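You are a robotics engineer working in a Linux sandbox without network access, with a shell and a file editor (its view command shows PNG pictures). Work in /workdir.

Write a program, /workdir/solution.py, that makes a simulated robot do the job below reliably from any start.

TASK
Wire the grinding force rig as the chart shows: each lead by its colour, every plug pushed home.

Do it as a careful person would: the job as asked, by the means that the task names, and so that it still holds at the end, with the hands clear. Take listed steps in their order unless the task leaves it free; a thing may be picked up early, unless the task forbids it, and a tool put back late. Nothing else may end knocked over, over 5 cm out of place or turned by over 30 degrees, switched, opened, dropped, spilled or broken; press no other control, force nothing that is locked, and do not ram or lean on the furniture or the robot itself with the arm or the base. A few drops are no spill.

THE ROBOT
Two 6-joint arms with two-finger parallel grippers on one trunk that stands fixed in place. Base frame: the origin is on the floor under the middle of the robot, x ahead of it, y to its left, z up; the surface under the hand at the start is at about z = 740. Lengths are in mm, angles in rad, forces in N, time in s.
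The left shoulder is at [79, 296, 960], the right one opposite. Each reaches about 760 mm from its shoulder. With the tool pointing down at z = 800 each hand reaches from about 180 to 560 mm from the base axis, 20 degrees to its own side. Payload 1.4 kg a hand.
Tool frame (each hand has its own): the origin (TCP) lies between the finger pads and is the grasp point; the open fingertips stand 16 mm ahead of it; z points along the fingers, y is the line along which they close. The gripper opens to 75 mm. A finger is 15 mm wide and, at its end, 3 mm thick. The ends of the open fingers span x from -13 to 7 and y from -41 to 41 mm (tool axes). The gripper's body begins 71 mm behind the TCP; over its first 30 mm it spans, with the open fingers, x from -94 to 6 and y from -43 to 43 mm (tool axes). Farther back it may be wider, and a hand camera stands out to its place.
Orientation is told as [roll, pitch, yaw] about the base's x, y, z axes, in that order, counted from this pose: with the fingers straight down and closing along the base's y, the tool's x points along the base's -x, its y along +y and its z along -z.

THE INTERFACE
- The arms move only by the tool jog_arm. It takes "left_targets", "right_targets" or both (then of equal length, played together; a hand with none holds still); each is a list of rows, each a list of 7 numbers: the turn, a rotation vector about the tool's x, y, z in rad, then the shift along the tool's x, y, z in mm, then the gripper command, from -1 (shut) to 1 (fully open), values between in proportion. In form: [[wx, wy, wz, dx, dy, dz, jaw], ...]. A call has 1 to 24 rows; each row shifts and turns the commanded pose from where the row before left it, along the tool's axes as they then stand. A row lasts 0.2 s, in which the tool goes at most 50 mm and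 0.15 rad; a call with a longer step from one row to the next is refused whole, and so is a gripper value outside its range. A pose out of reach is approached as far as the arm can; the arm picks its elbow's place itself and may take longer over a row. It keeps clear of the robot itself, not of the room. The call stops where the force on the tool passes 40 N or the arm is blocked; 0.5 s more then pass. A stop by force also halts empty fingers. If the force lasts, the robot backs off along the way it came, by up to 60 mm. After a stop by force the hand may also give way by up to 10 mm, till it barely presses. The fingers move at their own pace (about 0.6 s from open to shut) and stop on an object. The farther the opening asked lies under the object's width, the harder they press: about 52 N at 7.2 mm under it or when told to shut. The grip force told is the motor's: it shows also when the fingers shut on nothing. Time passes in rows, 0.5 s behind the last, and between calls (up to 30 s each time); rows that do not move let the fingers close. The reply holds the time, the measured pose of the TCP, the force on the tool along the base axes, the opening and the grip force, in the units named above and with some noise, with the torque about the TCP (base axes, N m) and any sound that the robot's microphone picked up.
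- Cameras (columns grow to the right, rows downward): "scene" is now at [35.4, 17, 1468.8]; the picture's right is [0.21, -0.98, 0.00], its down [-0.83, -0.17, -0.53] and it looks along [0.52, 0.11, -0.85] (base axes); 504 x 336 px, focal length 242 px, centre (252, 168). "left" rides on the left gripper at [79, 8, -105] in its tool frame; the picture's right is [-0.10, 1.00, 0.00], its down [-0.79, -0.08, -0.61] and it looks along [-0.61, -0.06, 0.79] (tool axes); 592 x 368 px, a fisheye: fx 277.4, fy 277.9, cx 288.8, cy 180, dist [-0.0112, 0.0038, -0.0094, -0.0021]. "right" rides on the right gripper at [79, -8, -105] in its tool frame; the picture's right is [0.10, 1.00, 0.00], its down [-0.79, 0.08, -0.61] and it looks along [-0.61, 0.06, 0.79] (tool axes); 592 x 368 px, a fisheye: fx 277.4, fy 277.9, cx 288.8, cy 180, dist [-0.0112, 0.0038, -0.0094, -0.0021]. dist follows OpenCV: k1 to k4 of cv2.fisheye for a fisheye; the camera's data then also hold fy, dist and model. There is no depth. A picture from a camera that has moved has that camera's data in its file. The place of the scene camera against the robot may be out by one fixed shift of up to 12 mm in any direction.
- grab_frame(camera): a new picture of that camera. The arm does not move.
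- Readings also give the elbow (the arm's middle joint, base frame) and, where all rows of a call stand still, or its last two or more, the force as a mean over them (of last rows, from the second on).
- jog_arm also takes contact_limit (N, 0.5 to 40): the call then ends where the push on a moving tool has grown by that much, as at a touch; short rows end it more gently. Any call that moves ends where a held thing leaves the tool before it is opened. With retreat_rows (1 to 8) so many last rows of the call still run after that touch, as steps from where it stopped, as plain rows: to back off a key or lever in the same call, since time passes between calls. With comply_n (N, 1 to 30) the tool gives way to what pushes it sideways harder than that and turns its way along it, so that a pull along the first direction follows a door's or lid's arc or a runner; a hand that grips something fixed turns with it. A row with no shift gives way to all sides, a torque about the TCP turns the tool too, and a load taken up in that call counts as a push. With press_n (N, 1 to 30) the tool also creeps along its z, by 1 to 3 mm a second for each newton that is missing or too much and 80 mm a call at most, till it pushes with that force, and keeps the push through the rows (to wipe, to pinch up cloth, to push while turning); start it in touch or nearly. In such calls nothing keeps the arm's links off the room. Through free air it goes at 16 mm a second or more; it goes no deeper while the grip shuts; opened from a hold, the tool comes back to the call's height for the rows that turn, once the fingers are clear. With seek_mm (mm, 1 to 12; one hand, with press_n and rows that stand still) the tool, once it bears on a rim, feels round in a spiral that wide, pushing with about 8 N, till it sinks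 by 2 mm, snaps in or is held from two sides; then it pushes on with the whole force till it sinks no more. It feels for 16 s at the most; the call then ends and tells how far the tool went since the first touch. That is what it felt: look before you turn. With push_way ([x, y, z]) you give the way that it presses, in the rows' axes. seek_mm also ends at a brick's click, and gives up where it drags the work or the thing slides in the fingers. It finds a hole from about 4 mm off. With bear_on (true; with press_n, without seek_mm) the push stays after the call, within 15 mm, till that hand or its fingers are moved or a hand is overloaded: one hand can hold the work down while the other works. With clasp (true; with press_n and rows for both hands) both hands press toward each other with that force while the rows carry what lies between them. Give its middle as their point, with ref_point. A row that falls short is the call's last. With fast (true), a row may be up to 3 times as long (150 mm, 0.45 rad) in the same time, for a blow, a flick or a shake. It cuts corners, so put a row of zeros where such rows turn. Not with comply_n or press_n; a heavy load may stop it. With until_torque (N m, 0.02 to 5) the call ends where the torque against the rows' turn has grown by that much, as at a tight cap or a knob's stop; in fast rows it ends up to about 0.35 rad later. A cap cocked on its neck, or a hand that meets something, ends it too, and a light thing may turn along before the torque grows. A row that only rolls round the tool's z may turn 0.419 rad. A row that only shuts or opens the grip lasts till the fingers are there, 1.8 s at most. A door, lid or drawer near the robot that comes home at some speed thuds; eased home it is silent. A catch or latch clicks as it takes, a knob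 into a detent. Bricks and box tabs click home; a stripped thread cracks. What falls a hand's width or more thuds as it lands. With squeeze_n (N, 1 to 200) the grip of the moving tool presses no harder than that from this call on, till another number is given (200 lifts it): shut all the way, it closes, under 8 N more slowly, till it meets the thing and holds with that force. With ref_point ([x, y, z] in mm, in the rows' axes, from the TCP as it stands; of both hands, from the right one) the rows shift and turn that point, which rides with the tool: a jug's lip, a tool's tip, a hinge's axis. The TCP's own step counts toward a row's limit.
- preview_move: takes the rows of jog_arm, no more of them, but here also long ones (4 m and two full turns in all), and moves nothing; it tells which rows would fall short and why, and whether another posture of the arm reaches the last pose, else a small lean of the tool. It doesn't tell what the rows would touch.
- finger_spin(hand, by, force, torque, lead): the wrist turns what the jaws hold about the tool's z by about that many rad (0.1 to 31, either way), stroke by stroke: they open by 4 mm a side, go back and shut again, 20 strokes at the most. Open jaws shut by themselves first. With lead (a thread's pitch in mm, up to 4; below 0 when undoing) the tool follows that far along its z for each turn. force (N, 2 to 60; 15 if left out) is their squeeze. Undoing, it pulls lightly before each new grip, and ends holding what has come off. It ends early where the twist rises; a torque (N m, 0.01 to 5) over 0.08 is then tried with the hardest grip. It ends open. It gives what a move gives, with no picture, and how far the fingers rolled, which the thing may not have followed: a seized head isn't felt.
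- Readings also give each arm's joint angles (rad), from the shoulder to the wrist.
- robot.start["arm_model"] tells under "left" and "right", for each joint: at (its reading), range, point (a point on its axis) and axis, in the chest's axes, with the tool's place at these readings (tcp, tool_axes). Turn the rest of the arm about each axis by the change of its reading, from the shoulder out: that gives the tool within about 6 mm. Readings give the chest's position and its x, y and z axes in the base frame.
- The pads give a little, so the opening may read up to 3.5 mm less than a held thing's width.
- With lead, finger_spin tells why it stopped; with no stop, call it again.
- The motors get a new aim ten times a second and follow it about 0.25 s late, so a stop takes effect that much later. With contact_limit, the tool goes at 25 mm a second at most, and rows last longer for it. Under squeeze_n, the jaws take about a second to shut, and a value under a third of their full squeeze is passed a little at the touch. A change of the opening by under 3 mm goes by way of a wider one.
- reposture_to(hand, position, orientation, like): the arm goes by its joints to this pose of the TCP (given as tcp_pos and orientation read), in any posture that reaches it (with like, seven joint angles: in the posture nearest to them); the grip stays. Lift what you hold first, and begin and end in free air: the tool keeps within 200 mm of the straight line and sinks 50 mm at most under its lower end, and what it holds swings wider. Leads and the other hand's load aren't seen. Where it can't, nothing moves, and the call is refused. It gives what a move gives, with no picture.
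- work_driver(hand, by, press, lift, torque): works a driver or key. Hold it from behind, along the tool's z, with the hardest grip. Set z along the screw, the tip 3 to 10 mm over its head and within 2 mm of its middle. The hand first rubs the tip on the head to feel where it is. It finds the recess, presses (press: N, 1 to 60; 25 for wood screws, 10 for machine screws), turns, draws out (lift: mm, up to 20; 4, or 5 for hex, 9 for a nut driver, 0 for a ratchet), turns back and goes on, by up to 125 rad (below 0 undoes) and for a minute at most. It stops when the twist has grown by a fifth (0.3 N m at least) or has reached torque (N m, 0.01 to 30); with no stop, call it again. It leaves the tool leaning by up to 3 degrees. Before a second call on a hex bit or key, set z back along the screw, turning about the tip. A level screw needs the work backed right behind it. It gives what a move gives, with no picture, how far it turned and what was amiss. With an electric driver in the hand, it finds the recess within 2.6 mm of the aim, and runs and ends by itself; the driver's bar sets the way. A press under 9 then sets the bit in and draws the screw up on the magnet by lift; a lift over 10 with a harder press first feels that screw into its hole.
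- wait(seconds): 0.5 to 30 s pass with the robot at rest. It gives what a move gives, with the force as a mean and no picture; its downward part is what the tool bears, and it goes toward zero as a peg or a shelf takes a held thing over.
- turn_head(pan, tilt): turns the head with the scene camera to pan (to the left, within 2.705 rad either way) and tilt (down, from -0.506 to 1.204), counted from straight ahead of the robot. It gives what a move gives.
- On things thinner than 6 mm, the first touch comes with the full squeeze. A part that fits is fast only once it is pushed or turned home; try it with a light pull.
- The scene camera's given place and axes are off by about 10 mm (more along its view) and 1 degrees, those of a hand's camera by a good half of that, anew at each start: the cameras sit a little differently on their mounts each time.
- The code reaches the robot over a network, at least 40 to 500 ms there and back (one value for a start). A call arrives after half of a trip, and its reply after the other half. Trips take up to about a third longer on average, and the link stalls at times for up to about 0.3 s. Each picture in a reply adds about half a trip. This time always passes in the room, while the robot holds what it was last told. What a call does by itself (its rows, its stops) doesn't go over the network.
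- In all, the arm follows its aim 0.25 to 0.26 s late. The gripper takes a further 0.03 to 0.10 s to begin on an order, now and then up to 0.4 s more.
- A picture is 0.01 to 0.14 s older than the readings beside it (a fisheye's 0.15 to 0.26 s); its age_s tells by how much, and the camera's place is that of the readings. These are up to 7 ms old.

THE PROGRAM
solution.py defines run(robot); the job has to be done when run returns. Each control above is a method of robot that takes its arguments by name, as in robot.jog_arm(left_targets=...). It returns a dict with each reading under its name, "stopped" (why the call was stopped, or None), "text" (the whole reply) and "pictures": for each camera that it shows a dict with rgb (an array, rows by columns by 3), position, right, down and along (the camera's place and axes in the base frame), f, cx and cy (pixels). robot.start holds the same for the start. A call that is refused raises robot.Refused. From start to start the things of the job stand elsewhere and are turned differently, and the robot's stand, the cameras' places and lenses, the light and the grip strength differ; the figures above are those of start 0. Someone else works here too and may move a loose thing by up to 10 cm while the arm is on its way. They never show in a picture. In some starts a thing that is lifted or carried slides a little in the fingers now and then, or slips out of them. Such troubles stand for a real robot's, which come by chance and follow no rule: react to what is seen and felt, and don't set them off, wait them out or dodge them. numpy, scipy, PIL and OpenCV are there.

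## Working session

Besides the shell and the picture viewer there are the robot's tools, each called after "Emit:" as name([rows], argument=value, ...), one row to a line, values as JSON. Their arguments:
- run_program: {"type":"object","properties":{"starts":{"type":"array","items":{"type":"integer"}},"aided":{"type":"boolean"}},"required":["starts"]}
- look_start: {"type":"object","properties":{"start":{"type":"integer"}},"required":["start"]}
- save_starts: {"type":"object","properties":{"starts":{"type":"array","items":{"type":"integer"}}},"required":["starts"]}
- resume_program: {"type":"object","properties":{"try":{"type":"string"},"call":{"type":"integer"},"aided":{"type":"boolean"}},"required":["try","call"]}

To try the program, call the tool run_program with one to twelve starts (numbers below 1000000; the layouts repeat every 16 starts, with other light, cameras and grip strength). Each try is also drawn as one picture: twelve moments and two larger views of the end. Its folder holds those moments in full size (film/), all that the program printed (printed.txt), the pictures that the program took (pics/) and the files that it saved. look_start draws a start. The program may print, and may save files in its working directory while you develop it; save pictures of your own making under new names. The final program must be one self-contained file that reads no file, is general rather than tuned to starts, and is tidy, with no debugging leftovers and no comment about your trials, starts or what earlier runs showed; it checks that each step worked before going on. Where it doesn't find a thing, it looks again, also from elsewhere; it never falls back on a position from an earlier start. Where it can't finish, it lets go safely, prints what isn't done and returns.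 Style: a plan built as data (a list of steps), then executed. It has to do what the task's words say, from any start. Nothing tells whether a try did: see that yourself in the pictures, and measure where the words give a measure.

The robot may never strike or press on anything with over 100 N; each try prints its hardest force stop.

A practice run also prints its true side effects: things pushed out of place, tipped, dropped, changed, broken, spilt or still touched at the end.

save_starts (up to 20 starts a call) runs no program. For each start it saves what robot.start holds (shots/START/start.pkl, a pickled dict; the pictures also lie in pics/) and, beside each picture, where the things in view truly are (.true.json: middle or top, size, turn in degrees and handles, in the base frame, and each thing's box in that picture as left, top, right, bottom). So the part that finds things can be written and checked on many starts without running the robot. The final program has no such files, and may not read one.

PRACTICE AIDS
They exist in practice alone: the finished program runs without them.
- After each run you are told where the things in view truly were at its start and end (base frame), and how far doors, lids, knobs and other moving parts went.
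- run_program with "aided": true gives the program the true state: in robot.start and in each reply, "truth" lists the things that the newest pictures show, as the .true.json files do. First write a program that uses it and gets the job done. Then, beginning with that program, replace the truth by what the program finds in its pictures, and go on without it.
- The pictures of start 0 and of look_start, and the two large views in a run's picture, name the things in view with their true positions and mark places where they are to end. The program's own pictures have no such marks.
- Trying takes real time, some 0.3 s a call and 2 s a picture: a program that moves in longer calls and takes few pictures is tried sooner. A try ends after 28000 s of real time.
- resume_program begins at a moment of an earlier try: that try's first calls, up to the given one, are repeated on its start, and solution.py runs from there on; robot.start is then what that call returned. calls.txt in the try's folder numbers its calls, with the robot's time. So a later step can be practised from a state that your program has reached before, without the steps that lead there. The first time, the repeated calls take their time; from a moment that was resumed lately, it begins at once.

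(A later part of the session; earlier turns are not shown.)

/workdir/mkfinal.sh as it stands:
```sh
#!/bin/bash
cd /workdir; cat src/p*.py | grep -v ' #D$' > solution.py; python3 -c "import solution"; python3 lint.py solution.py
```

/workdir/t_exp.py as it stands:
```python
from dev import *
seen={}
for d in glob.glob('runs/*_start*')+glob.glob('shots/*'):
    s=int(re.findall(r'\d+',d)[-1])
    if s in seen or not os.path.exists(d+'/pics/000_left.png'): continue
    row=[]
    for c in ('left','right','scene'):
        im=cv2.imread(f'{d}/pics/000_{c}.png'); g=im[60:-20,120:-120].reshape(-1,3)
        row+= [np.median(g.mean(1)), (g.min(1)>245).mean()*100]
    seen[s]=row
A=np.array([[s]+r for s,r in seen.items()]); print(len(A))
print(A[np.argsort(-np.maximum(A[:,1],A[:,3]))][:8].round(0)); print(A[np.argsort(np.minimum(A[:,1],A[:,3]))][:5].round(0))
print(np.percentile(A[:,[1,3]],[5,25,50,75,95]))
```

View /workdir/v/a.png

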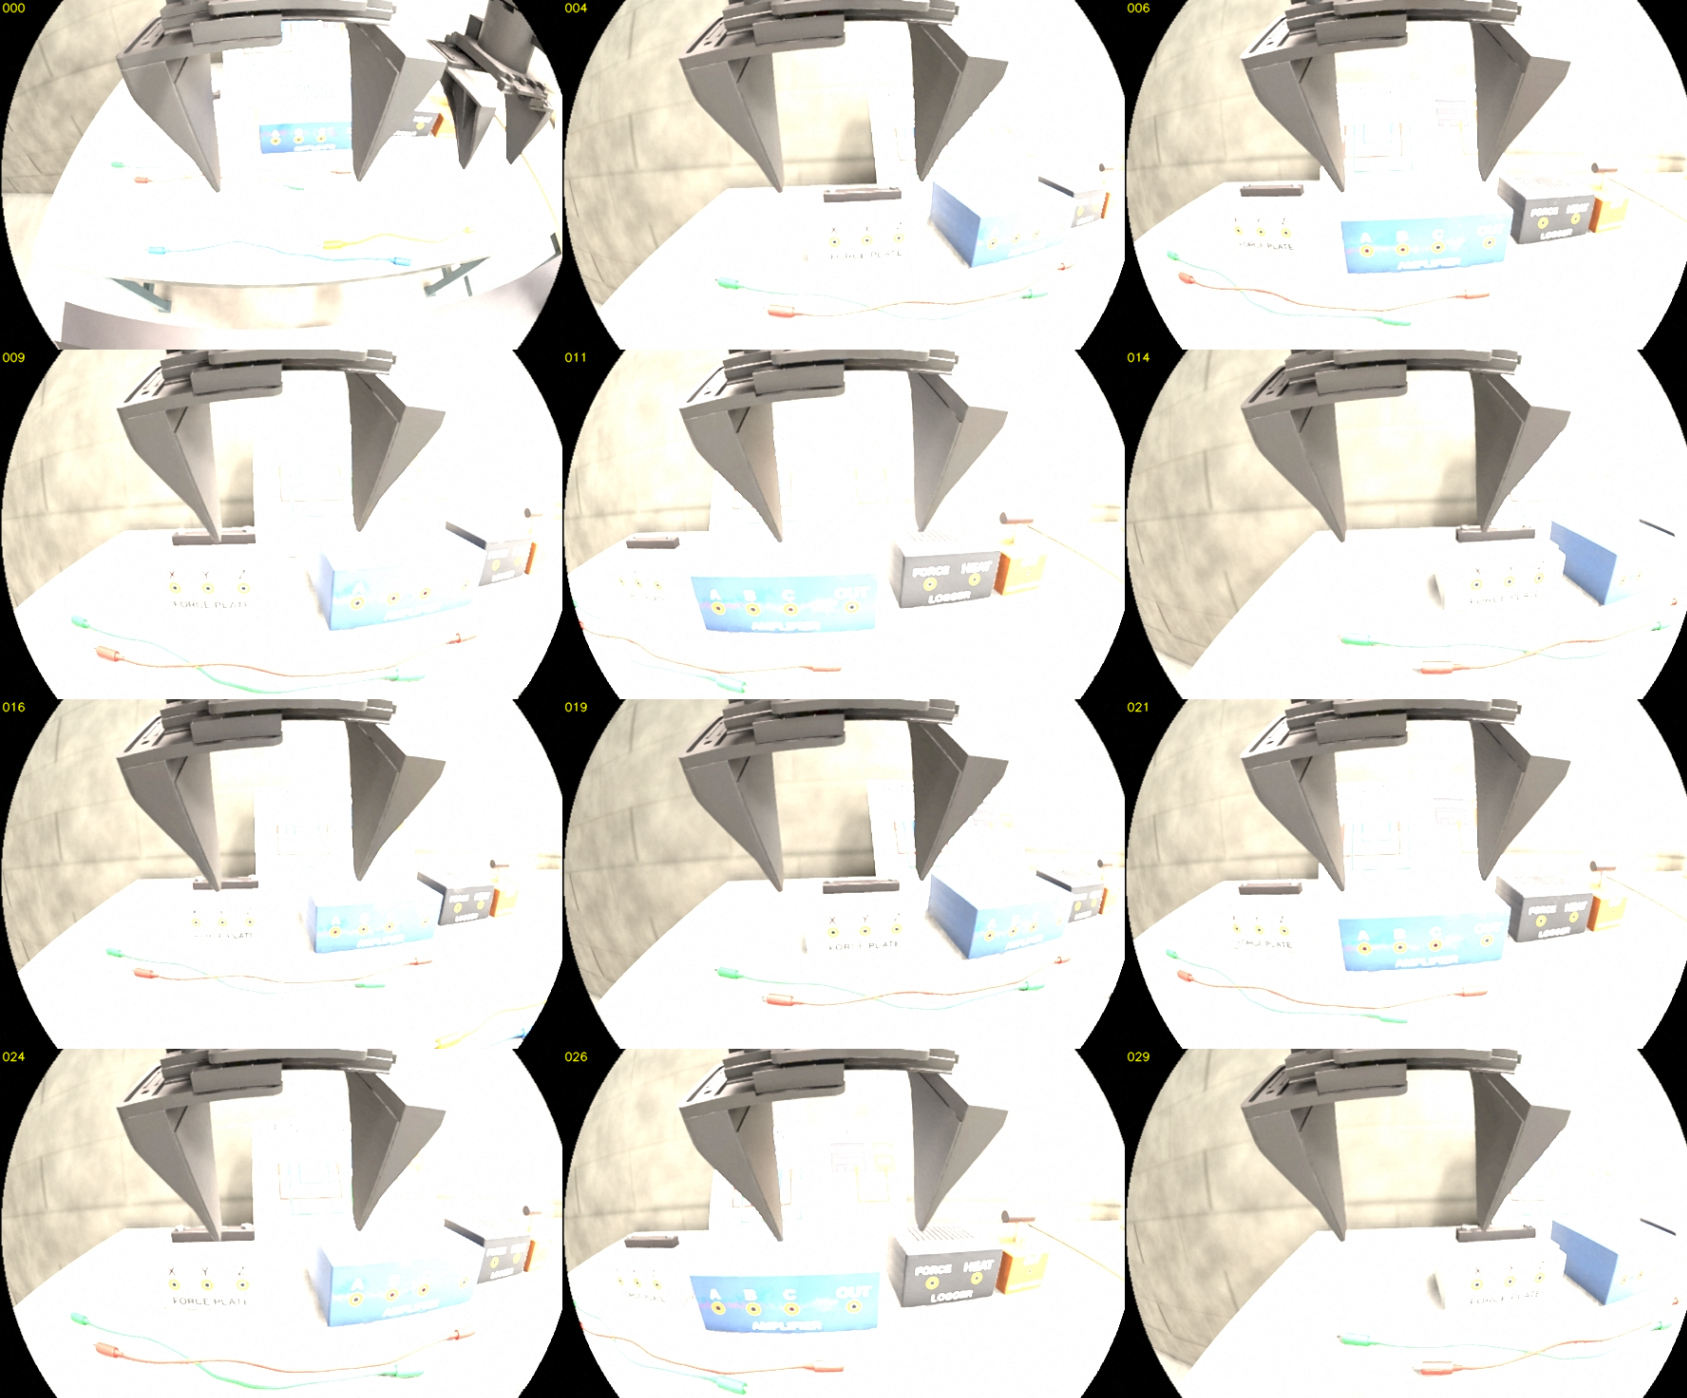

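```bash
cd /workdir; python3 t_90.py; python3 t_exp.py; cat src/p5_leads.py
```

```text
1 fail axes don't match array
   4 []
   6 []
   51 []
2 fail axes don't match array
   4 []
   6 ['logger', 'force plate', 'amplifier']
   51 []
3 {'logger': array([ 556.02, -159.31,   -0.01])}
   4 []
   6 ['logger', 'logger', 'amplifier', 'amplifier', 'force plate', 'force plate']
   51 ['amplifier']
4.5 fail axes don't match array
   4 []
   6 ['amplifier', 'amplifier', 'amplifier', 'amplifier', 'force plate', 'force plate', 'amplifier']
   51 ['amplifier']
169
[[  90.  254.   66.   84.    0.   68.    0.]
 [  46.  113.    0.  151.    0.  103.    0.]
 [  42.  108.    0.  151.    3.   98.    4.]
 [   7.  114.    0.  145.    0.   96.    2.]
 [ 145.  120.    0.  144.    0.  109.    0.]
 [   5.  121.    0.  138.    0.  104.    3.]
 [   1.  132.    0.  137.    0.   98.    0.]
 [5049.  109.    0.  137.    0.  109.    1.]]
[[ 17.  51.   0.  62.   0.  55.   0.]
 [ 24.  55.   0.  61.   0.  68.   0.]
 [140.  56.   0.  75.   0.  64.   0.]
 [118.  57.   0.  72.   0.  64.   0.]
 [ 94.  83.   0.  58.   0.  66.   0.]]
[ 63.67  84.    96.67 109.33 126.43]

# ---------------------------------------------------------------- finding leads

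BARREL_RADIUS, BARREL_HALF, PIN_TIP, BOOT_END = 6.0, 15.0, 25.0, 25.0  # a plug, from its barrel's middle
LYING_Z = TABLE + BARREL_RADIUS
PITCH = 0.65  # swung this far forward, the fingers bring a plug home without meeting the panel
SHORTEST_LEAD, LONGEST_LEAD = 280.0, 410.0
NEAREST_EDGE, FARTHEST_EDGE = 200.0, 260.0  # where the bench may begin
FAINT, PLAIN = 0.42, 0.58  # scores of a plug that is just made out, and of one beyond doubt
YAWS = np.linspace(-np.pi, np.pi, 48, endpoint=False)
AHEAD = np.array([heading(yaw) for yaw in YAWS])

Plug = namedtuple("Plug", "centre yaw score covered", defaults=[False])


def colour_share(rgb, colour):
    """From 0 to 1: how much of each pixel has this strong colour, whatever the light on it."""
    red, green, blue = np.moveaxis(rgb, -1, 0)
    excess, full = {
        "red": (red - np.maximum(1.5 * green - 0.5 * blue, blue), 0.62),
        "green": (green - np.maximum(red, blue), 0.42),
        "blue": (blue - np.maximum(red, green), 0.42),
        "yellow": (np.minimum(red, 1.3 * green) - blue - np.maximum(green - red, 0), 0.62),
    }[colour]
    return np.clip(excess / (rgb.max(-1) + 12) / full, 0, 1)


def cylinder(centre, axis, radius, start, end):
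    """Points on both rims of a cylinder."""
    side = unit(np.cross(axis, UP + [0.01, 0, 0]))
    angles = np.linspace(0, 2 * np.pi, 20, endpoint=False)[:, None]
    rim = centre + radius * (np.cos(angles) * side + np.sin(angles) * np.cross(side, axis))
    return np.vstack([rim + start * axis, rim + end * axis])


class Bench:
    """A hand camera's picture laid flat on the bench, as a map of each lead's colour."""

    def __init__(self, view, rig, middle, reach, step=1.0):
        self.view, self.step = view, step
        self.corner = np.array([middle[0] - reach, middle[1] - reach, LYING_Z])
        steps = np.arange(0, 2 * reach, step)
        points = plane_grid(self.corner, heading(0), heading(np.pi / 2), steps, steps)
        covered = cv2.dilate(np.maximum(rig.hidden(view), view.fingers()), np.ones((7, 7)))
        self.seen = view.shows(points) & (view.sample(points, covered) < 0.5)
        self.rgb = view.sample(points)
        self.maps = {colour: colour_share(self.rgb, colour) * self.seen for colour in CHART if colour != "white"}
        self.maps["white"] = self.white_share() * (points[..., 0] > self.front_edge() + 6)
        self.hanging = {colour: rig.socket(socket) for socket, colour in rig.plugged.items()}
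        self.covers = {colour: self.cover(colour) for colour in CHART}

    def front_edge(self):
        """The x of the bench's front edge: the last long, sharp line across the picture near the robot."""
        xs, ys = np.arange(NEAREST_EDGE, FARTHEST_EDGE), np.arange(-200, 200, 4)
        points = plane_grid(self.view.place * [0, 1, 0] + TABLE * UP, heading(0), rightward(0), xs, ys)
        light, shown = np.log(self.view.sample(points).mean(-1) + 15), self.view.shows(points)
        shown = shown[:, 4:] & shown[:, :-4]
        sharp = (abs(light[:, 4:] - light[:, :-4]) > 0.12) & shown
        return xs[2:-2][sharp.sum(0) > np.maximum(0.6 * shown.sum(0), 12)].max(initial=NEAREST_EDGE)

    def white_share(self):
        """White is what is narrow and much lighter than the bench on both sides of it."""
        grey = self.rgb.min(-1) + 6
        plain = (self.seen & (grey > 0.6 * self.rgb.max(-1))).astype(np.float32)
        light, weight = (cv2.GaussianBlur(image, (0, 0), 12 / self.step) for image in (grey * plain, plain))
        bench = np.where(plain > 0, grey, light / (weight + 1e-6))
        bench = cv2.resize(bench, None, fx=0.5, fy=0.5, interpolation=cv2.INTER_AREA).clip(0, 255).astype(np.uint8)
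        disc = cv2.getStructuringElement(cv2.MORPH_ELLIPSE, (int(13 / self.step) | 1,) * 2)
        opened = cv2.morphologyEx(bench, cv2.MORPH_OPEN, disc)
        bench = np.maximum(cv2.medianBlur(bench, int(22 / self.step) | 1), opened)
        excess = (grey / np.maximum(cv2.resize(bench, grey.shape[::-1]), 25) - 1) * plain
        top = cv2.dilate(cv2.GaussianBlur(excess, (0, 0), 1.0 / self.step), np.ones((int(7 / self.step) | 1,) * 2))
        return np.clip((excess / np.maximum(top, 0.4) - 0.25) / 0.5, 0, 1)

    def cover(self, colour):
        """Mask of where a lead may be. A plugged one hangs in the air, nearer to the camera than the map has it."""
        _, labels, stats, _ = cv2.connectedComponentsWithStats((self.maps[colour] > 0.5).astype(np.uint8))
        large = stats[:, cv2.CC_STAT_AREA] * self.step ** 2 > (110 if colour == "white" else 20)
        mask = (large[labels] & (labels > 0)).astype(np.uint8)
        heights = np.arange(0, 38 if colour in self.hanging else 1, 3)
        nadir, scales = self.cells(self.view.place), 1 - heights / (self.view.place[2] - LYING_Z)
        return np.max([cv2.warpAffine(mask, np.c_[k * np.eye(2), (1 - k) * nadir], mask.shape) for k in scales], 0)

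    def others(self, colour, among=CHART):
        return np.max([self.covers[other] * (other != colour and other in among) for other in CHART], 0)

    def cells(self, points):
        return (points[..., :2] - self.corner[:2]) / self.step

    def at(self, image, points, outside=0):
        """Values of a map at a two-dimensional array of points."""
        columns, rows = np.moveaxis(self.cells(points).astype(np.float32), -1, 0)
        return cv2.remap(np.asarray(image, np.float32), columns, rows, cv2.INTER_LINEAR, borderValue=outside)

    def silhouette(self, centre, yaw):
        """Outlines, in cells, of the barrel and the boot of a plug that lies there."""
        place = self.view.place
        for shape in ((BARREL_RADIUS, -BARREL_HALF, BARREL_HALF), (3.5, -BOOT_END, -BARREL_HALF)):
            rays = cylinder(centre, heading(yaw), *shape) - place
            yield self.cells(place + rays * (LYING_Z - place[2]) / rays[:, 2:])

    def fit_plug(self, colour, centre, yaw):
        """The plug whose outline fits best near this guess; its score tells how well."""
        half = int(56 / self.step)
        corner = np.round(self.cells(centre)).astype(int) - half
        shape = (2 * half + 1,) * 2
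        columns, rows = np.meshgrid(*(np.arange(shape[0], dtype=np.float32) + np.float32(c) for c in corner))
        share, seen = (cv2.remap(image.astype(np.float32), columns, rows, cv2.INTER_NEAREST)
                       for image in (self.maps[colour], self.seen))
        gain = share - 0.1 - 0.4 * seen

        def mask(x):
            barrel, boot = self.silhouette(centre + [x[0], x[1], 0], yaw + x[2] / 20)
            return np.maximum(outline(barrel, corner, shape), outline(boot, corner, shape))

        x = minimize(lambda x: -(mask(x) * gain).sum(), np.zeros(3), method="Nelder-Mead",
                     options={"initial_simplex": np.vstack([np.zeros(3), 3 * np.eye(3)]), "xatol": 0.1, "fatol": 1e9}).x
        inside = mask(x)
        rim = cv2.dilate(inside, np.ones((int(6 / self.step) * 2 + 1,) * 2)) - inside
        score = (inside * share).sum() / (inside.sum() + 1) - (rim * (share + 0.5 - 0.5 * seen)).sum() / (rim.sum() + 1)
        return Plug(centre + [x[0], x[1], 0], wrap(yaw + x[2] / 20), score)

    def clutter(self, colour, spot, yaw, opening, radius, ahead):
        """Area (mm2) of other cables at a part of a lead, where the fingers would catch them."""
        along, across = np.arange(-16, ahead + 1.0), np.arange(-opening / 2 - 4, opening / 2 + 4.1)
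        points = plane_grid(spot, rightward(yaw), heading(yaw), across, along)
        own = self.at(self.maps[colour], points) * (abs(across) > radius + 5.5)
        return (np.maximum(self.at(self.others(colour), points), own) > 0.5).sum()

    def room(self, taken):
        """Map of the distance to a mask."""
        return np.minimum(cv2.distanceTransform((taken == 0).astype(np.uint8), cv2.DIST_L2, 3), 1000) * self.step

    def headroom(self, colour, spots):
        """For each of a row of spots, how far aside of it the nearest other lead hangs."""
        return self.at(self.room(self.others(colour, self.hanging)), spots[None], 1000)[0]

    def runs_under(self, colour, corner, along, back):
        """Whether a lead meets both sides of a device's corner, in line with a way under it and not round it."""
        steps = np.arange(134.0)[:, None]
        lines = np.array([steps * along, steps * back, (along + back) * (14 - steps / 3)]) - 14 * (along + back)
        at_front, at_side, round_it = self.at(self.maps[colour], corner + lines) > 0.5
        if round_it.any() or not at_front.any() or not at_side.any():
            return False
        u, v = np.median(steps[at_front]), np.median(steps[at_side])
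        return u * v - 14 * (u + v) > 8 * np.hypot(u, v)

    def beyond(self, colour, spot, reach):
        """Mask of a lead but for its part within reach of a spot."""
        (rows, columns), (column, row) = np.indices(self.seen.shape), self.cells(spot)
        return (self.maps[colour] > 0.5) & (np.hypot(columns - column, rows - row) * self.step > reach)

    def peaks(self, colour, blur, spacing):
        """Spots where a colour lies thickest, the thickest first."""
        thick = cv2.GaussianBlur(self.maps[colour].astype(np.float32), (0, 0), blur / self.step)
        cells = np.argwhere((thick > 0.42) & (thick == cv2.dilate(thick, np.ones((int(spacing / self.step),) * 2))))
        return [self.corner + np.array([column, row, 0]) * self.step
                for row, column in sorted(cells, key=lambda cell: -thick[tuple(cell)])]

    def round_about(self, colour, spot, forward, sideways):
        """Mean of a colour over a pattern of points, for each of the pattern's turns about a spot."""
        spokes = [AHEAD * f + np.cross(AHEAD, UP) * s for f in forward for s in sideways]
        return self.at(self.maps[colour], spot + np.stack(spokes, 1)).mean(1)

    def cable(self, colour, spot, yaw):
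        """A cable's course from a spot on, followed in steps of 6 mm and across short gaps."""
        course, lost = [spot], 0
        while lost < 6 and len(course) < 75:
            fits = self.round_about(colour, course[-1], (4, 8, 12), (-1.5, 0, 1.5)) - 0.25 * wrap(YAWS - yaw) ** 2
            yaw = YAWS[fits.argmax()]
            course.append(course[-1] + 6 * heading(yaw))
            lost = 0 if fits.max() > 0.3 else lost + 1
        return np.array(course[:len(course) - lost])

    def tail(self, colour, plug):
        """The cable's course from a plug on."""
        return self.cable(colour, plug.centre - BOOT_END * heading(plug.yaw), plug.yaw + np.pi)

    def courses(self, colour):
        """The stretches of a lead's cable that are in view."""
        found = []
        for spot in self.peaks(colour, 2.0, 20)[:20]:
            if spot[0] > NEAREST_EDGE and all(apart(course, spot).min() > 10 for course in found):
                yaw = YAWS[self.round_about(colour, spot, (-12, -6, 6, 12), (-1, 1)).argmax()]
                found.append(np.vstack([self.cable(colour, spot, yaw + np.pi)[:0:-1], self.cable(colour, spot, yaw)]))
        return [course for course in found if len(course) > 10]

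    def plug_at(self, colour, spot):
        """The plug that a thick spot would be; it scores less where the colour runs on ahead, or no cable behind."""
        fits = (self.round_about(colour, spot, (-12, -6, 6, 12), (-3, 3))
                + self.round_about(colour, spot, (-25, -30, -35, -40), (-1, 1))
                - self.round_about(colour, spot, (32, 37, 42), (-1, 1))
                - self.round_about(colour, spot, (-8, 0, 8), (-12, 12)))
        plug = self.fit_plug(colour, spot, YAWS[fits.argmax()])
        ahead, across = heading(plug.yaw), rightward(plug.yaw)
        onward = self.round_about(colour, plug.centre + BARREL_HALF * ahead, (15, 19, 23), (0,))
        top = plane_grid(plug.centre, across, ahead, np.arange(-4, 5), np.arange(-20, 12))
        tail = self.tail(colour, plug)
        bare = len(tail) < 6 and self.shows(tail[-1], 12)
        score = plug.score - 0.2 * onward[abs(wrap(YAWS - plug.yaw)) < 1].max() - 0.15 * bare
        return plug._replace(score=score, covered=self.at(self.others(colour), top).mean() > 0.06)

    def plugs(self, colour):
        """The loose plugs of a colour, the clearest first."""
        found = []
        for spot in self.peaks(colour, 5.5, 25)[:6]:
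            plug = self.plug_at(colour, spot)
            clear = plug.score > (PLAIN if self.behind_own_end(colour, plug) else FAINT)
            if clear and plug.centre[0] > NEAREST_EDGE and all(apart(plug.centre, old.centre) > 14 for old in found):
                found.append(plug)
        return sorted(found, key=lambda plug: -plug.score)

    def behind_own_end(self, colour, plug):
        """Whether the lead's plugged end, which looks thick from near by, stands in the line of sight."""
        if colour not in self.hanging:
            return False
        point, yaw = self.hanging[colour]
        end = point - np.arange(0, 81, 10)[:, None] * heading(yaw) - self.view.place
        return np.linalg.norm(np.cross(end, unit(plug.centre - self.view.place)), axis=1).min() < 25

    def shows(self, spot, reach=30):
        steps = np.linspace(-reach, reach, 7)
        return self.at(self.seen, plane_grid(spot, heading(0), rightward(0), steps, steps)).mean() > 0.95


class Hold(namedtuple("Hold", "centre pitch")):
    """A plug in the fingers: its barrel's middle in the tool frame, and the hand's pitch at which it is level."""

    @property
    def axis(self):
        return attitude(0, self.pitch)[0]

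    @property
    def tip(self):
        return self.centre + PIN_TIP * self.axis

    def pose(self, tip, yaw, roll=0.0, nod=0.0):
        rot = attitude(yaw, self.pitch + nod, roll)
        return tip - rot @ self.tip, rot

    def as_seen(self, view):
        """The hold that this picture shows: from the top of the barrel's front rim and from its rear rim."""
        place, axes = view.arm.camera_mount(view.arm.errors)
        upward, shifts = attitude(0, self.pitch)[2], np.arange(-7, 7.01, 0.25)

        def edge(along, radius, angles):
            spokes = np.cos(angles)[:, None] * upward + np.sin(angles)[:, None] * [0, 1, 0]
            centres = self.centre + along * self.axis + shifts[:, None, None] * upward - place
            inner, outer = (np.log(view.sample(view.place + (centres + r * spokes) @ axes @ view.axes.T) + 15)
                            for r in (radius - 0.8, radius + 0.8))
            contrast = np.linalg.norm(2 * (inner - outer) - (inner - outer).mean(-1, keepdims=True), axis=-1)
            return np.sort(contrast, 1)[:, :len(angles) * 2 // 3].mean(1) - 0.003 * shifts ** 2

        top, beside_cable = np.linspace(-0.85, 0.85, 13), np.pi + np.outer([-1, 1], np.linspace(0.3, 1.1, 8)).ravel()
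        pitches = self.pitch - np.arctan2(shifts[:, None] - shifts, 2 * BARREL_HALF)
        scores = (edge(BARREL_HALF, BARREL_RADIUS, top)[:, None]
                  + edge(-BARREL_HALF, BARREL_RADIUS + 1, top) + edge(-BARREL_HALF, BARREL_RADIUS + 1, beside_cable)
                  - 20 * (pitches - PITCH) ** 2 - 11 * (pitches - self.pitch) ** 2)
        front, rear = np.unravel_index(scores.argmax(), scores.shape)
        print('   hold', shifts[front], shifts[rear], round(scores.max(), 2)) #D
        if scores.max() < 0.45:
            raise Trouble("the plug does not sit in the fingers")
        return Hold(self.centre + (shifts[front] + shifts[rear]) / 2 * upward, pitches[front, rear])


def seated(view, point, yaw, colour):
    """Whether this picture shows a plug of this colour in the socket at that point."""
    barrel = view.sample(plane_grid(point, rightward(yaw), -heading(yaw), np.arange(-8, 9), np.arange(8, 28, 2)))
    if colour == "white":
        share = (barrel.min(-1) > 0.75 * barrel.max(-1)) & (barrel.min(-1) > 0.8 * np.median(view.rgb))
    else:
        share = colour_share(barrel, colour) > 0.4
    ring = ring_near(view, point, yaw, 4) #D
    print('   seated', colour, round(share.mean(), 2), round(view.ring_score, 2)) #D
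    return share.mean() > 0.25 and ring_near(view, point, yaw, 4) is None
```

View /workdir/v/a.png

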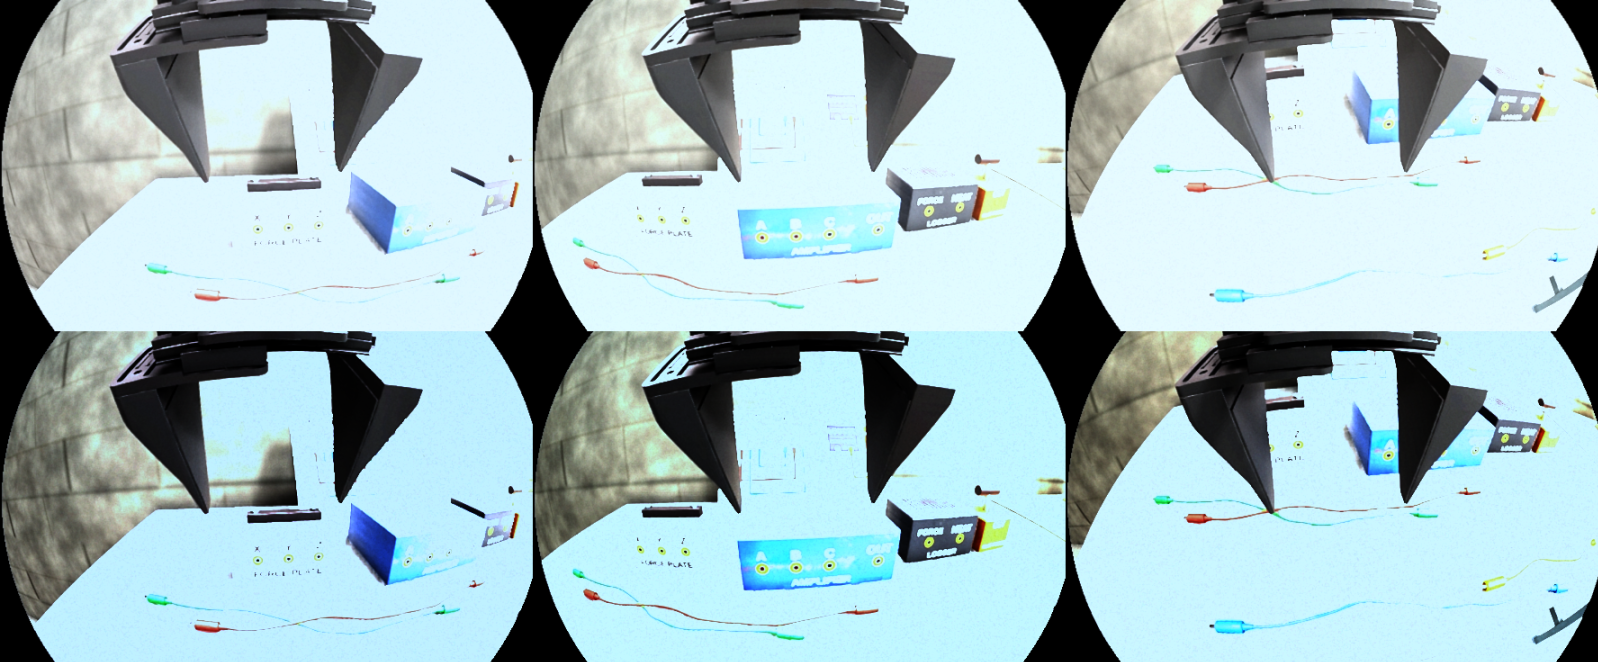

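```bash
cd /workdir; ./mkfinal.sh; cmp solution.py solution_v8.py && echo "tidy build == v8"; cmp solution.py runs/064_start135/solution.py && echo "same as batch 064"; ls -d runs/*_start14[7-9] runs/*_start150 2>&1
```

```text
unused attr set()
undefined set()
1665 lines
tidy build == v8
same as batch 064
ls: cannot access 'runs/*_start14[7-9]': No such file or directory
ls: cannot access 'runs/*_start150': No such file or directory
```

Emit:
run_program(starts=[147,148,149,150])

```text
start 147: the program ran to its end; ended at 589 s after 499 calls; force stops 0; side effects: none; picture: runs/085_start147/film.png
truly, at the start (base frame, mm): red lead middle [442.0, 271.0, 742.0]; red plug middle [450.0, 476.0, 746.0], turned -2.0 degrees; red plug middle [434.0, 67.0, 746.0], turned -2.0 degrees; green lead middle [390.0, 301.0, 742.0]; green plug middle [404.0, 505.0, 746.0], turned -4.0 degrees; green plug middle [376.0, 97.0, 746.0], turned -4.0 degrees; blue lead middle [274.0, 222.0, 742.0]; blue plug middle [241.0, 424.0, 746.0], turned 9.0 degrees; blue plug middle [307.0, 20.0, 746.0], turned 9.0 degrees; white lead middle [339.0, -137.0, 746.0]; white plug middle [358.0, 6.0, 746.0], turned -8.0 degrees; white plug middle [319.0, -281.0, 746.0], turned -8.0 degrees; yellow lead middle [358.0, -255.0, 742.0]; yellow plug middle [356.0, -111.0, 746.0], turned 1.0 degrees; yellow plug middle [359.0, -400.0, 746.0], turned 1.0 degrees; force plate middle [559.0, 321.0, 789.0], turned -84.0 degrees
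truly, at the end (base frame, mm): red lead middle [378.0, 240.0, 759.0]; red plug middle [485.0, 359.0, 780.0], turned -82.0 degrees; red plug middle [460.0, 132.0, 780.0], turned 87.0 degrees; green lead middle [378.0, 195.0, 762.0]; green plug middle [489.0, 314.0, 780.0], turned -83.0 degrees; green plug middle [458.0, 88.0, 780.0], turned 88.0 degrees; blue lead middle [370.0, 216.0, 761.0]; blue plug middle [493.0, 270.0, 780.0], turned -84.0 degrees; blue plug middle [463.0, 177.0, 780.0], turned 87.0 degrees; white lead middle [375.0, -30.0, 775.0]; white plug middle [454.0, 17.0, 780.0], turned -92.0 degrees; white plug middle [451.0, -88.0, 781.0], turned -92.0 degrees; yellow lead middle [366.0, -215.0, 767.0]; yellow plug middle [442.0, -157.0, 780.0], turned -95.0 degrees; yellow plug middle [444.0, -271.0, 779.0], turned 82.0 degrees

start 148: the program ran to its end; ended at 547 s after 399 calls; force stops 0; side effects: none; picture: runs/085_start148/film.png
truly, at the start (base frame, mm): red lead middle [523.0, 335.0, 742.0]; red plug middle [565.0, 536.0, 746.0], turned -11.0 degrees; red plug middle [481.0, 135.0, 746.0], turned -12.0 degrees; green lead middle [419.0, 265.0, 742.0]; green plug middle [420.0, 469.0, 746.0], turned 0.0 degrees; green plug middle [418.0, 60.0, 746.0], turned 0.0 degrees; blue lead middle [354.0, 337.0, 742.0]; blue plug middle [392.0, 538.0, 746.0], turned -11.0 degrees; blue plug middle [315.0, 136.0, 746.0], turned -11.0 degrees; white lead middle [350.0, -122.0, 742.0]; white plug middle [343.0, 22.0, 746.0], turned 3.0 degrees; white plug middle [358.0, -267.0, 746.0], turned 3.0 degrees; yellow lead middle [385.0, -54.0, 742.0]; yellow plug middle [375.0, 90.0, 746.0], turned 4.0 degrees; yellow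 plug middle [394.0, -199.0, 746.0], turned 4.0 degrees; amplifier middle [618.0, 122.0, 782.0], turned -91.0 degrees
truly, at the end (base frame, mm): red lead middle [523.0, 335.0, 742.0]; red plug middle [565.0, 536.0, 746.0], turned -11.0 degrees; red plug middle [481.0, 135.0, 746.0], turned -12.0 degrees; green lead middle [439.0, 214.0, 759.0]; green plug middle [548.0, 349.0, 781.0], turned -55.0 degrees; green plug middle [512.0, 114.0, 780.0], turned 92.0 degrees; blue lead middle [441.0, 247.0, 761.0]; blue plug middle [573.0, 312.0, 780.0], turned -58.0 degrees; blue plug middle [513.0, 203.0, 780.0], turned 93.0 degrees; white lead middle [425.0, -7.0, 771.0]; white plug middle [511.0, 43.0, 780.0], turned -88.0 degrees; white plug middle [499.0, -51.0, 781.0], turned 90.0 degrees; yellow lead middle [452.0, -208.0, 770.0]; yellow plug middle [502.0, -121.0, 780.0], turned -83.0 degrees; yellow plug middle [542.0, -255.0, 781.0], turned 91.0 degrees
The force plate stands on the red lead, which has to be freed by hand.
Not done: the red lead is not in socket X of the force plate.
Not done: the red lead is not in socket B of the amplifier.

start 149: the program ran to its end; ended at 784 s after 512 calls; force stops 0; side effects: none; picture: runs/085_start149/film.png
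truly, at the start (base frame, mm): red lead middle [469.0, 192.0, 742.0]; red plug middle [469.0, 396.0, 746.0], turned 0.0 degrees; red plug middle [469.0, -13.0, 746.0], turned 0.0 degrees; green lead middle [339.0, 17.0, 744.0]; green plug middle [296.0, 213.0, 747.0], turned 19.0 degrees; green plug middle [366.0, -184.0, 746.0], turned 11.0 degrees; blue lead middle [366.0, 200.0, 742.0]; blue plug middle [407.0, 397.0, 746.0], turned -10.0 degrees; blue plug middle [296.0, 9.0, 746.0], turned -20.0 degrees; white lead middle [496.0, -350.0, 742.0]; white plug middle [485.0, -205.0, 746.0], turned 5.0 degrees; white plug middle [508.0, -494.0, 746.0], turned 5.0 degrees; yellow lead middle [355.0, -251.0, 742.0]; yellow plug middle [320.0, -110.0, 746.0], turned 14.0 degrees; yellow plug middle [389.0, -391.0, 746.0], turned 14.0 degrees; logger middle [602.0, -251.0, 782.0], turned -85.0 degrees
truly, at the end (base frame, mm): red lead middle [424.0, 127.0, 758.0]; red plug middle [524.0, 265.0, 779.0], turned -79.0 degrees; red plug middle [492.0, 2.0, 780.0], turned 97.0 degrees; green lead middle [428.0, 81.0, 764.0]; green plug middle [530.0, 221.0, 780.0], turned -81.0 degrees; green plug middle [496.0, -43.0, 780.0], turned 93.0 degrees; blue lead middle [406.0, 105.0, 758.0]; blue plug middle [535.0, 176.0, 780.0], turned -81.0 degrees; blue plug middle [487.0, 47.0, 780.0], turned 98.0 degrees; white lead middle [439.0, -188.0, 769.0]; white plug middle [504.0, -113.0, 780.0], turned -82.0 degrees; white plug middle [524.0, -223.0, 780.0], turned 93.0 degrees; yellow lead middle [457.0, -360.0, 769.0]; yellow plug middle [530.0, -293.0, 780.0], turned -84.0 degrees; yellow plug middle [539.0, -403.0, 780.0], turned 86.0 degrees

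start 150: the program ran to its end; ended at 621 s after 519 calls; force stops 0; side effects: none; picture: runs/085_start150/film.png
truly, at the start (base frame, mm): red lead middle [431.0, 126.0, 742.0]; red plug middle [437.0, 331.0, 746.0], turned -2.0 degrees; red plug middle [425.0, -78.0, 746.0], turned -2.0 degrees; green lead middle [302.0, 29.0, 743.0]; green plug middle [360.0, 222.0, 749.0], turned 18.0 degrees; green plug middle [244.0, -163.0, 746.0], turned -17.0 degrees; blue lead middle [340.0, 201.0, 743.0]; blue plug middle [382.0, 395.0, 746.0], turned -7.0 degrees; blue plug middle [345.0, 14.0, 747.0], turned 17.0 degrees; white lead middle [416.0, -351.0, 742.0]; white plug middle [418.0, -207.0, 746.0], turned 0.0 degrees; white plug middle [414.0, -496.0, 746.0], turned -1.0 degrees; yellow lead middle [419.0, -356.0, 744.0]; yellow plug middle [367.0, -220.0, 746.0], turned 16.0 degrees; yellow plug middle [477.0, -490.0, 746.0], turned 21.0 degrees; heat probe middle [496.0, -395.0, 804.0], turned -86.0 degrees
truly, at the end (base frame, mm): red lead middle [381.0, 134.0, 758.0]; red plug middle [490.0, 269.0, 780.0], turned -69.0 degrees; red plug middle [449.0, 23.0, 780.0], turned 95.0 degrees; green lead middle [389.0, 92.0, 763.0]; green plug middle [504.0, 226.0, 780.0], turned -74.0 degrees; green plug middle [451.0, -22.0, 780.0], turned 93.0 degrees; blue lead middle [378.0, 119.0, 761.0]; blue plug middle [519.0, 184.0, 780.0], turned -72.0 degrees; blue plug middle [446.0, 68.0, 780.0], turned 91.0 degrees; white lead middle [365.0, -155.0, 771.0]; white plug middle [456.0, -92.0, 780.0], turned -85.0 degrees; white plug middle [430.0, -202.0, 780.0], turned 87.0 degrees; yellow lead middle [361.0, -352.0, 770.0]; yellow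 plug middle [429.0, -272.0, 780.0], turned -90.0 degrees; yellow plug middle [430.0, -398.0, 781.0], turned -81.0 degrees; heat probe middle [495.0, -395.0, 803.0], turned -87.0 degrees
```

View /workdir/runs/085_start150/film.png

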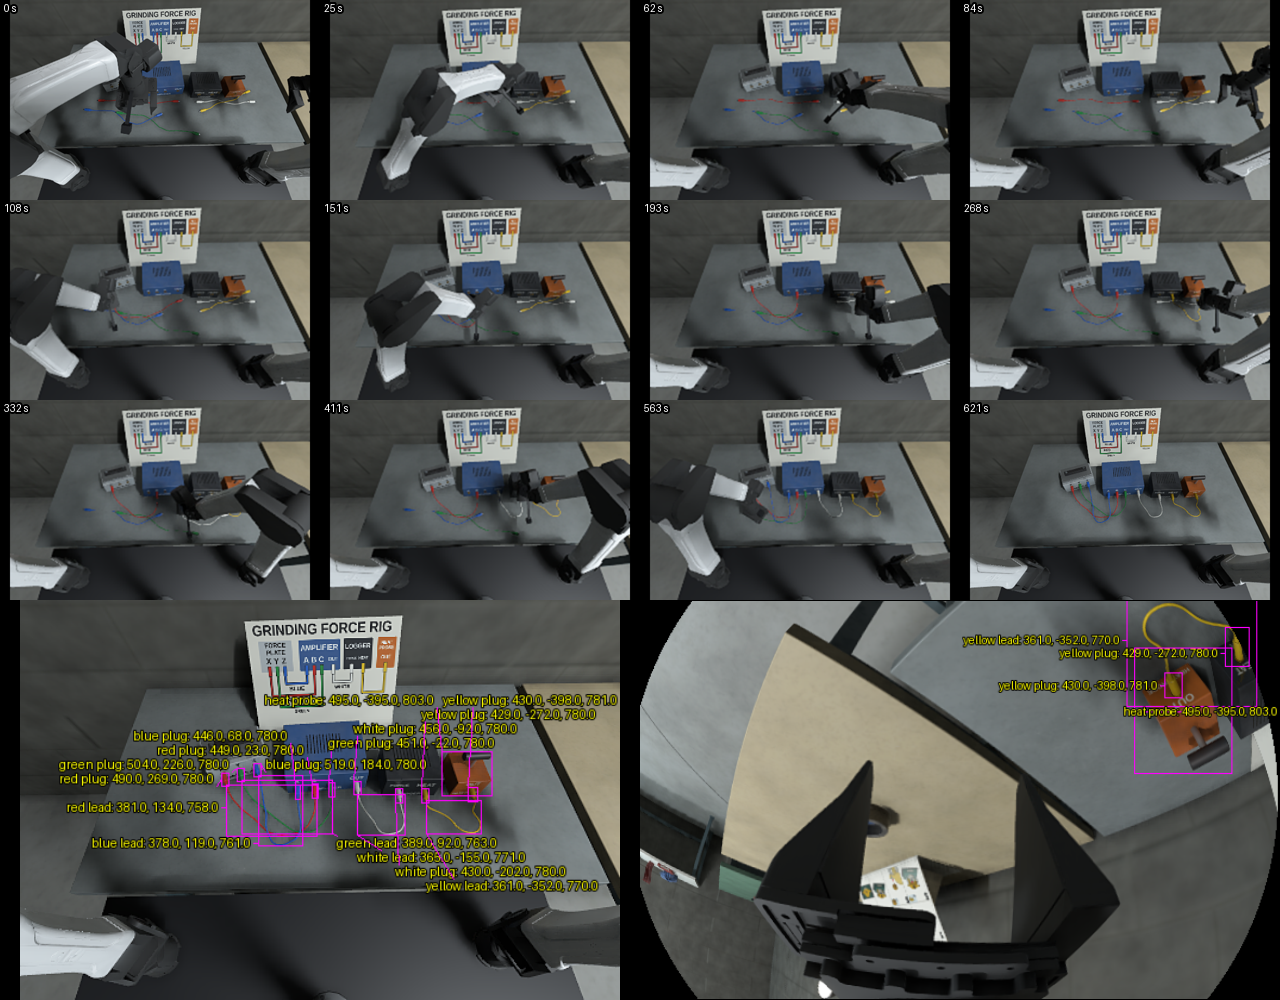

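```bash
cd /workdir; for d in runs/064_start* runs/085_start*; do echo "$d: $(cmp -s $d/solution.py solution.py && echo same) | $(cat $d/printed.txt | tr '\n' ';')"; done; grep -n "open(\|truth\|#D\|start [0-9]\|layout" solution.py | head; grep -c . solution.py
```

```text
runs/064_start135: same | 
runs/064_start136: same | 
runs/064_start137: same | 
runs/064_start138: same | 
runs/064_start139: same | 
runs/064_start140: same | 
runs/064_start141: same | 
runs/064_start142: same | connect white: the white plug is not seen where it was;
runs/064_start143: same | 
runs/064_start144: same | 
runs/064_start145: same | 
runs/064_start146: same | 
runs/085_start147: same | 
runs/085_start148: same | The force plate stands on the red lead, which has to be freed by hand.;Not done: the red lead is not in socket X of the force plate.;Not done: the red lead is not in socket B of the amplifier.;
runs/085_start149: same | 
runs/085_start150: same | 
1398
```

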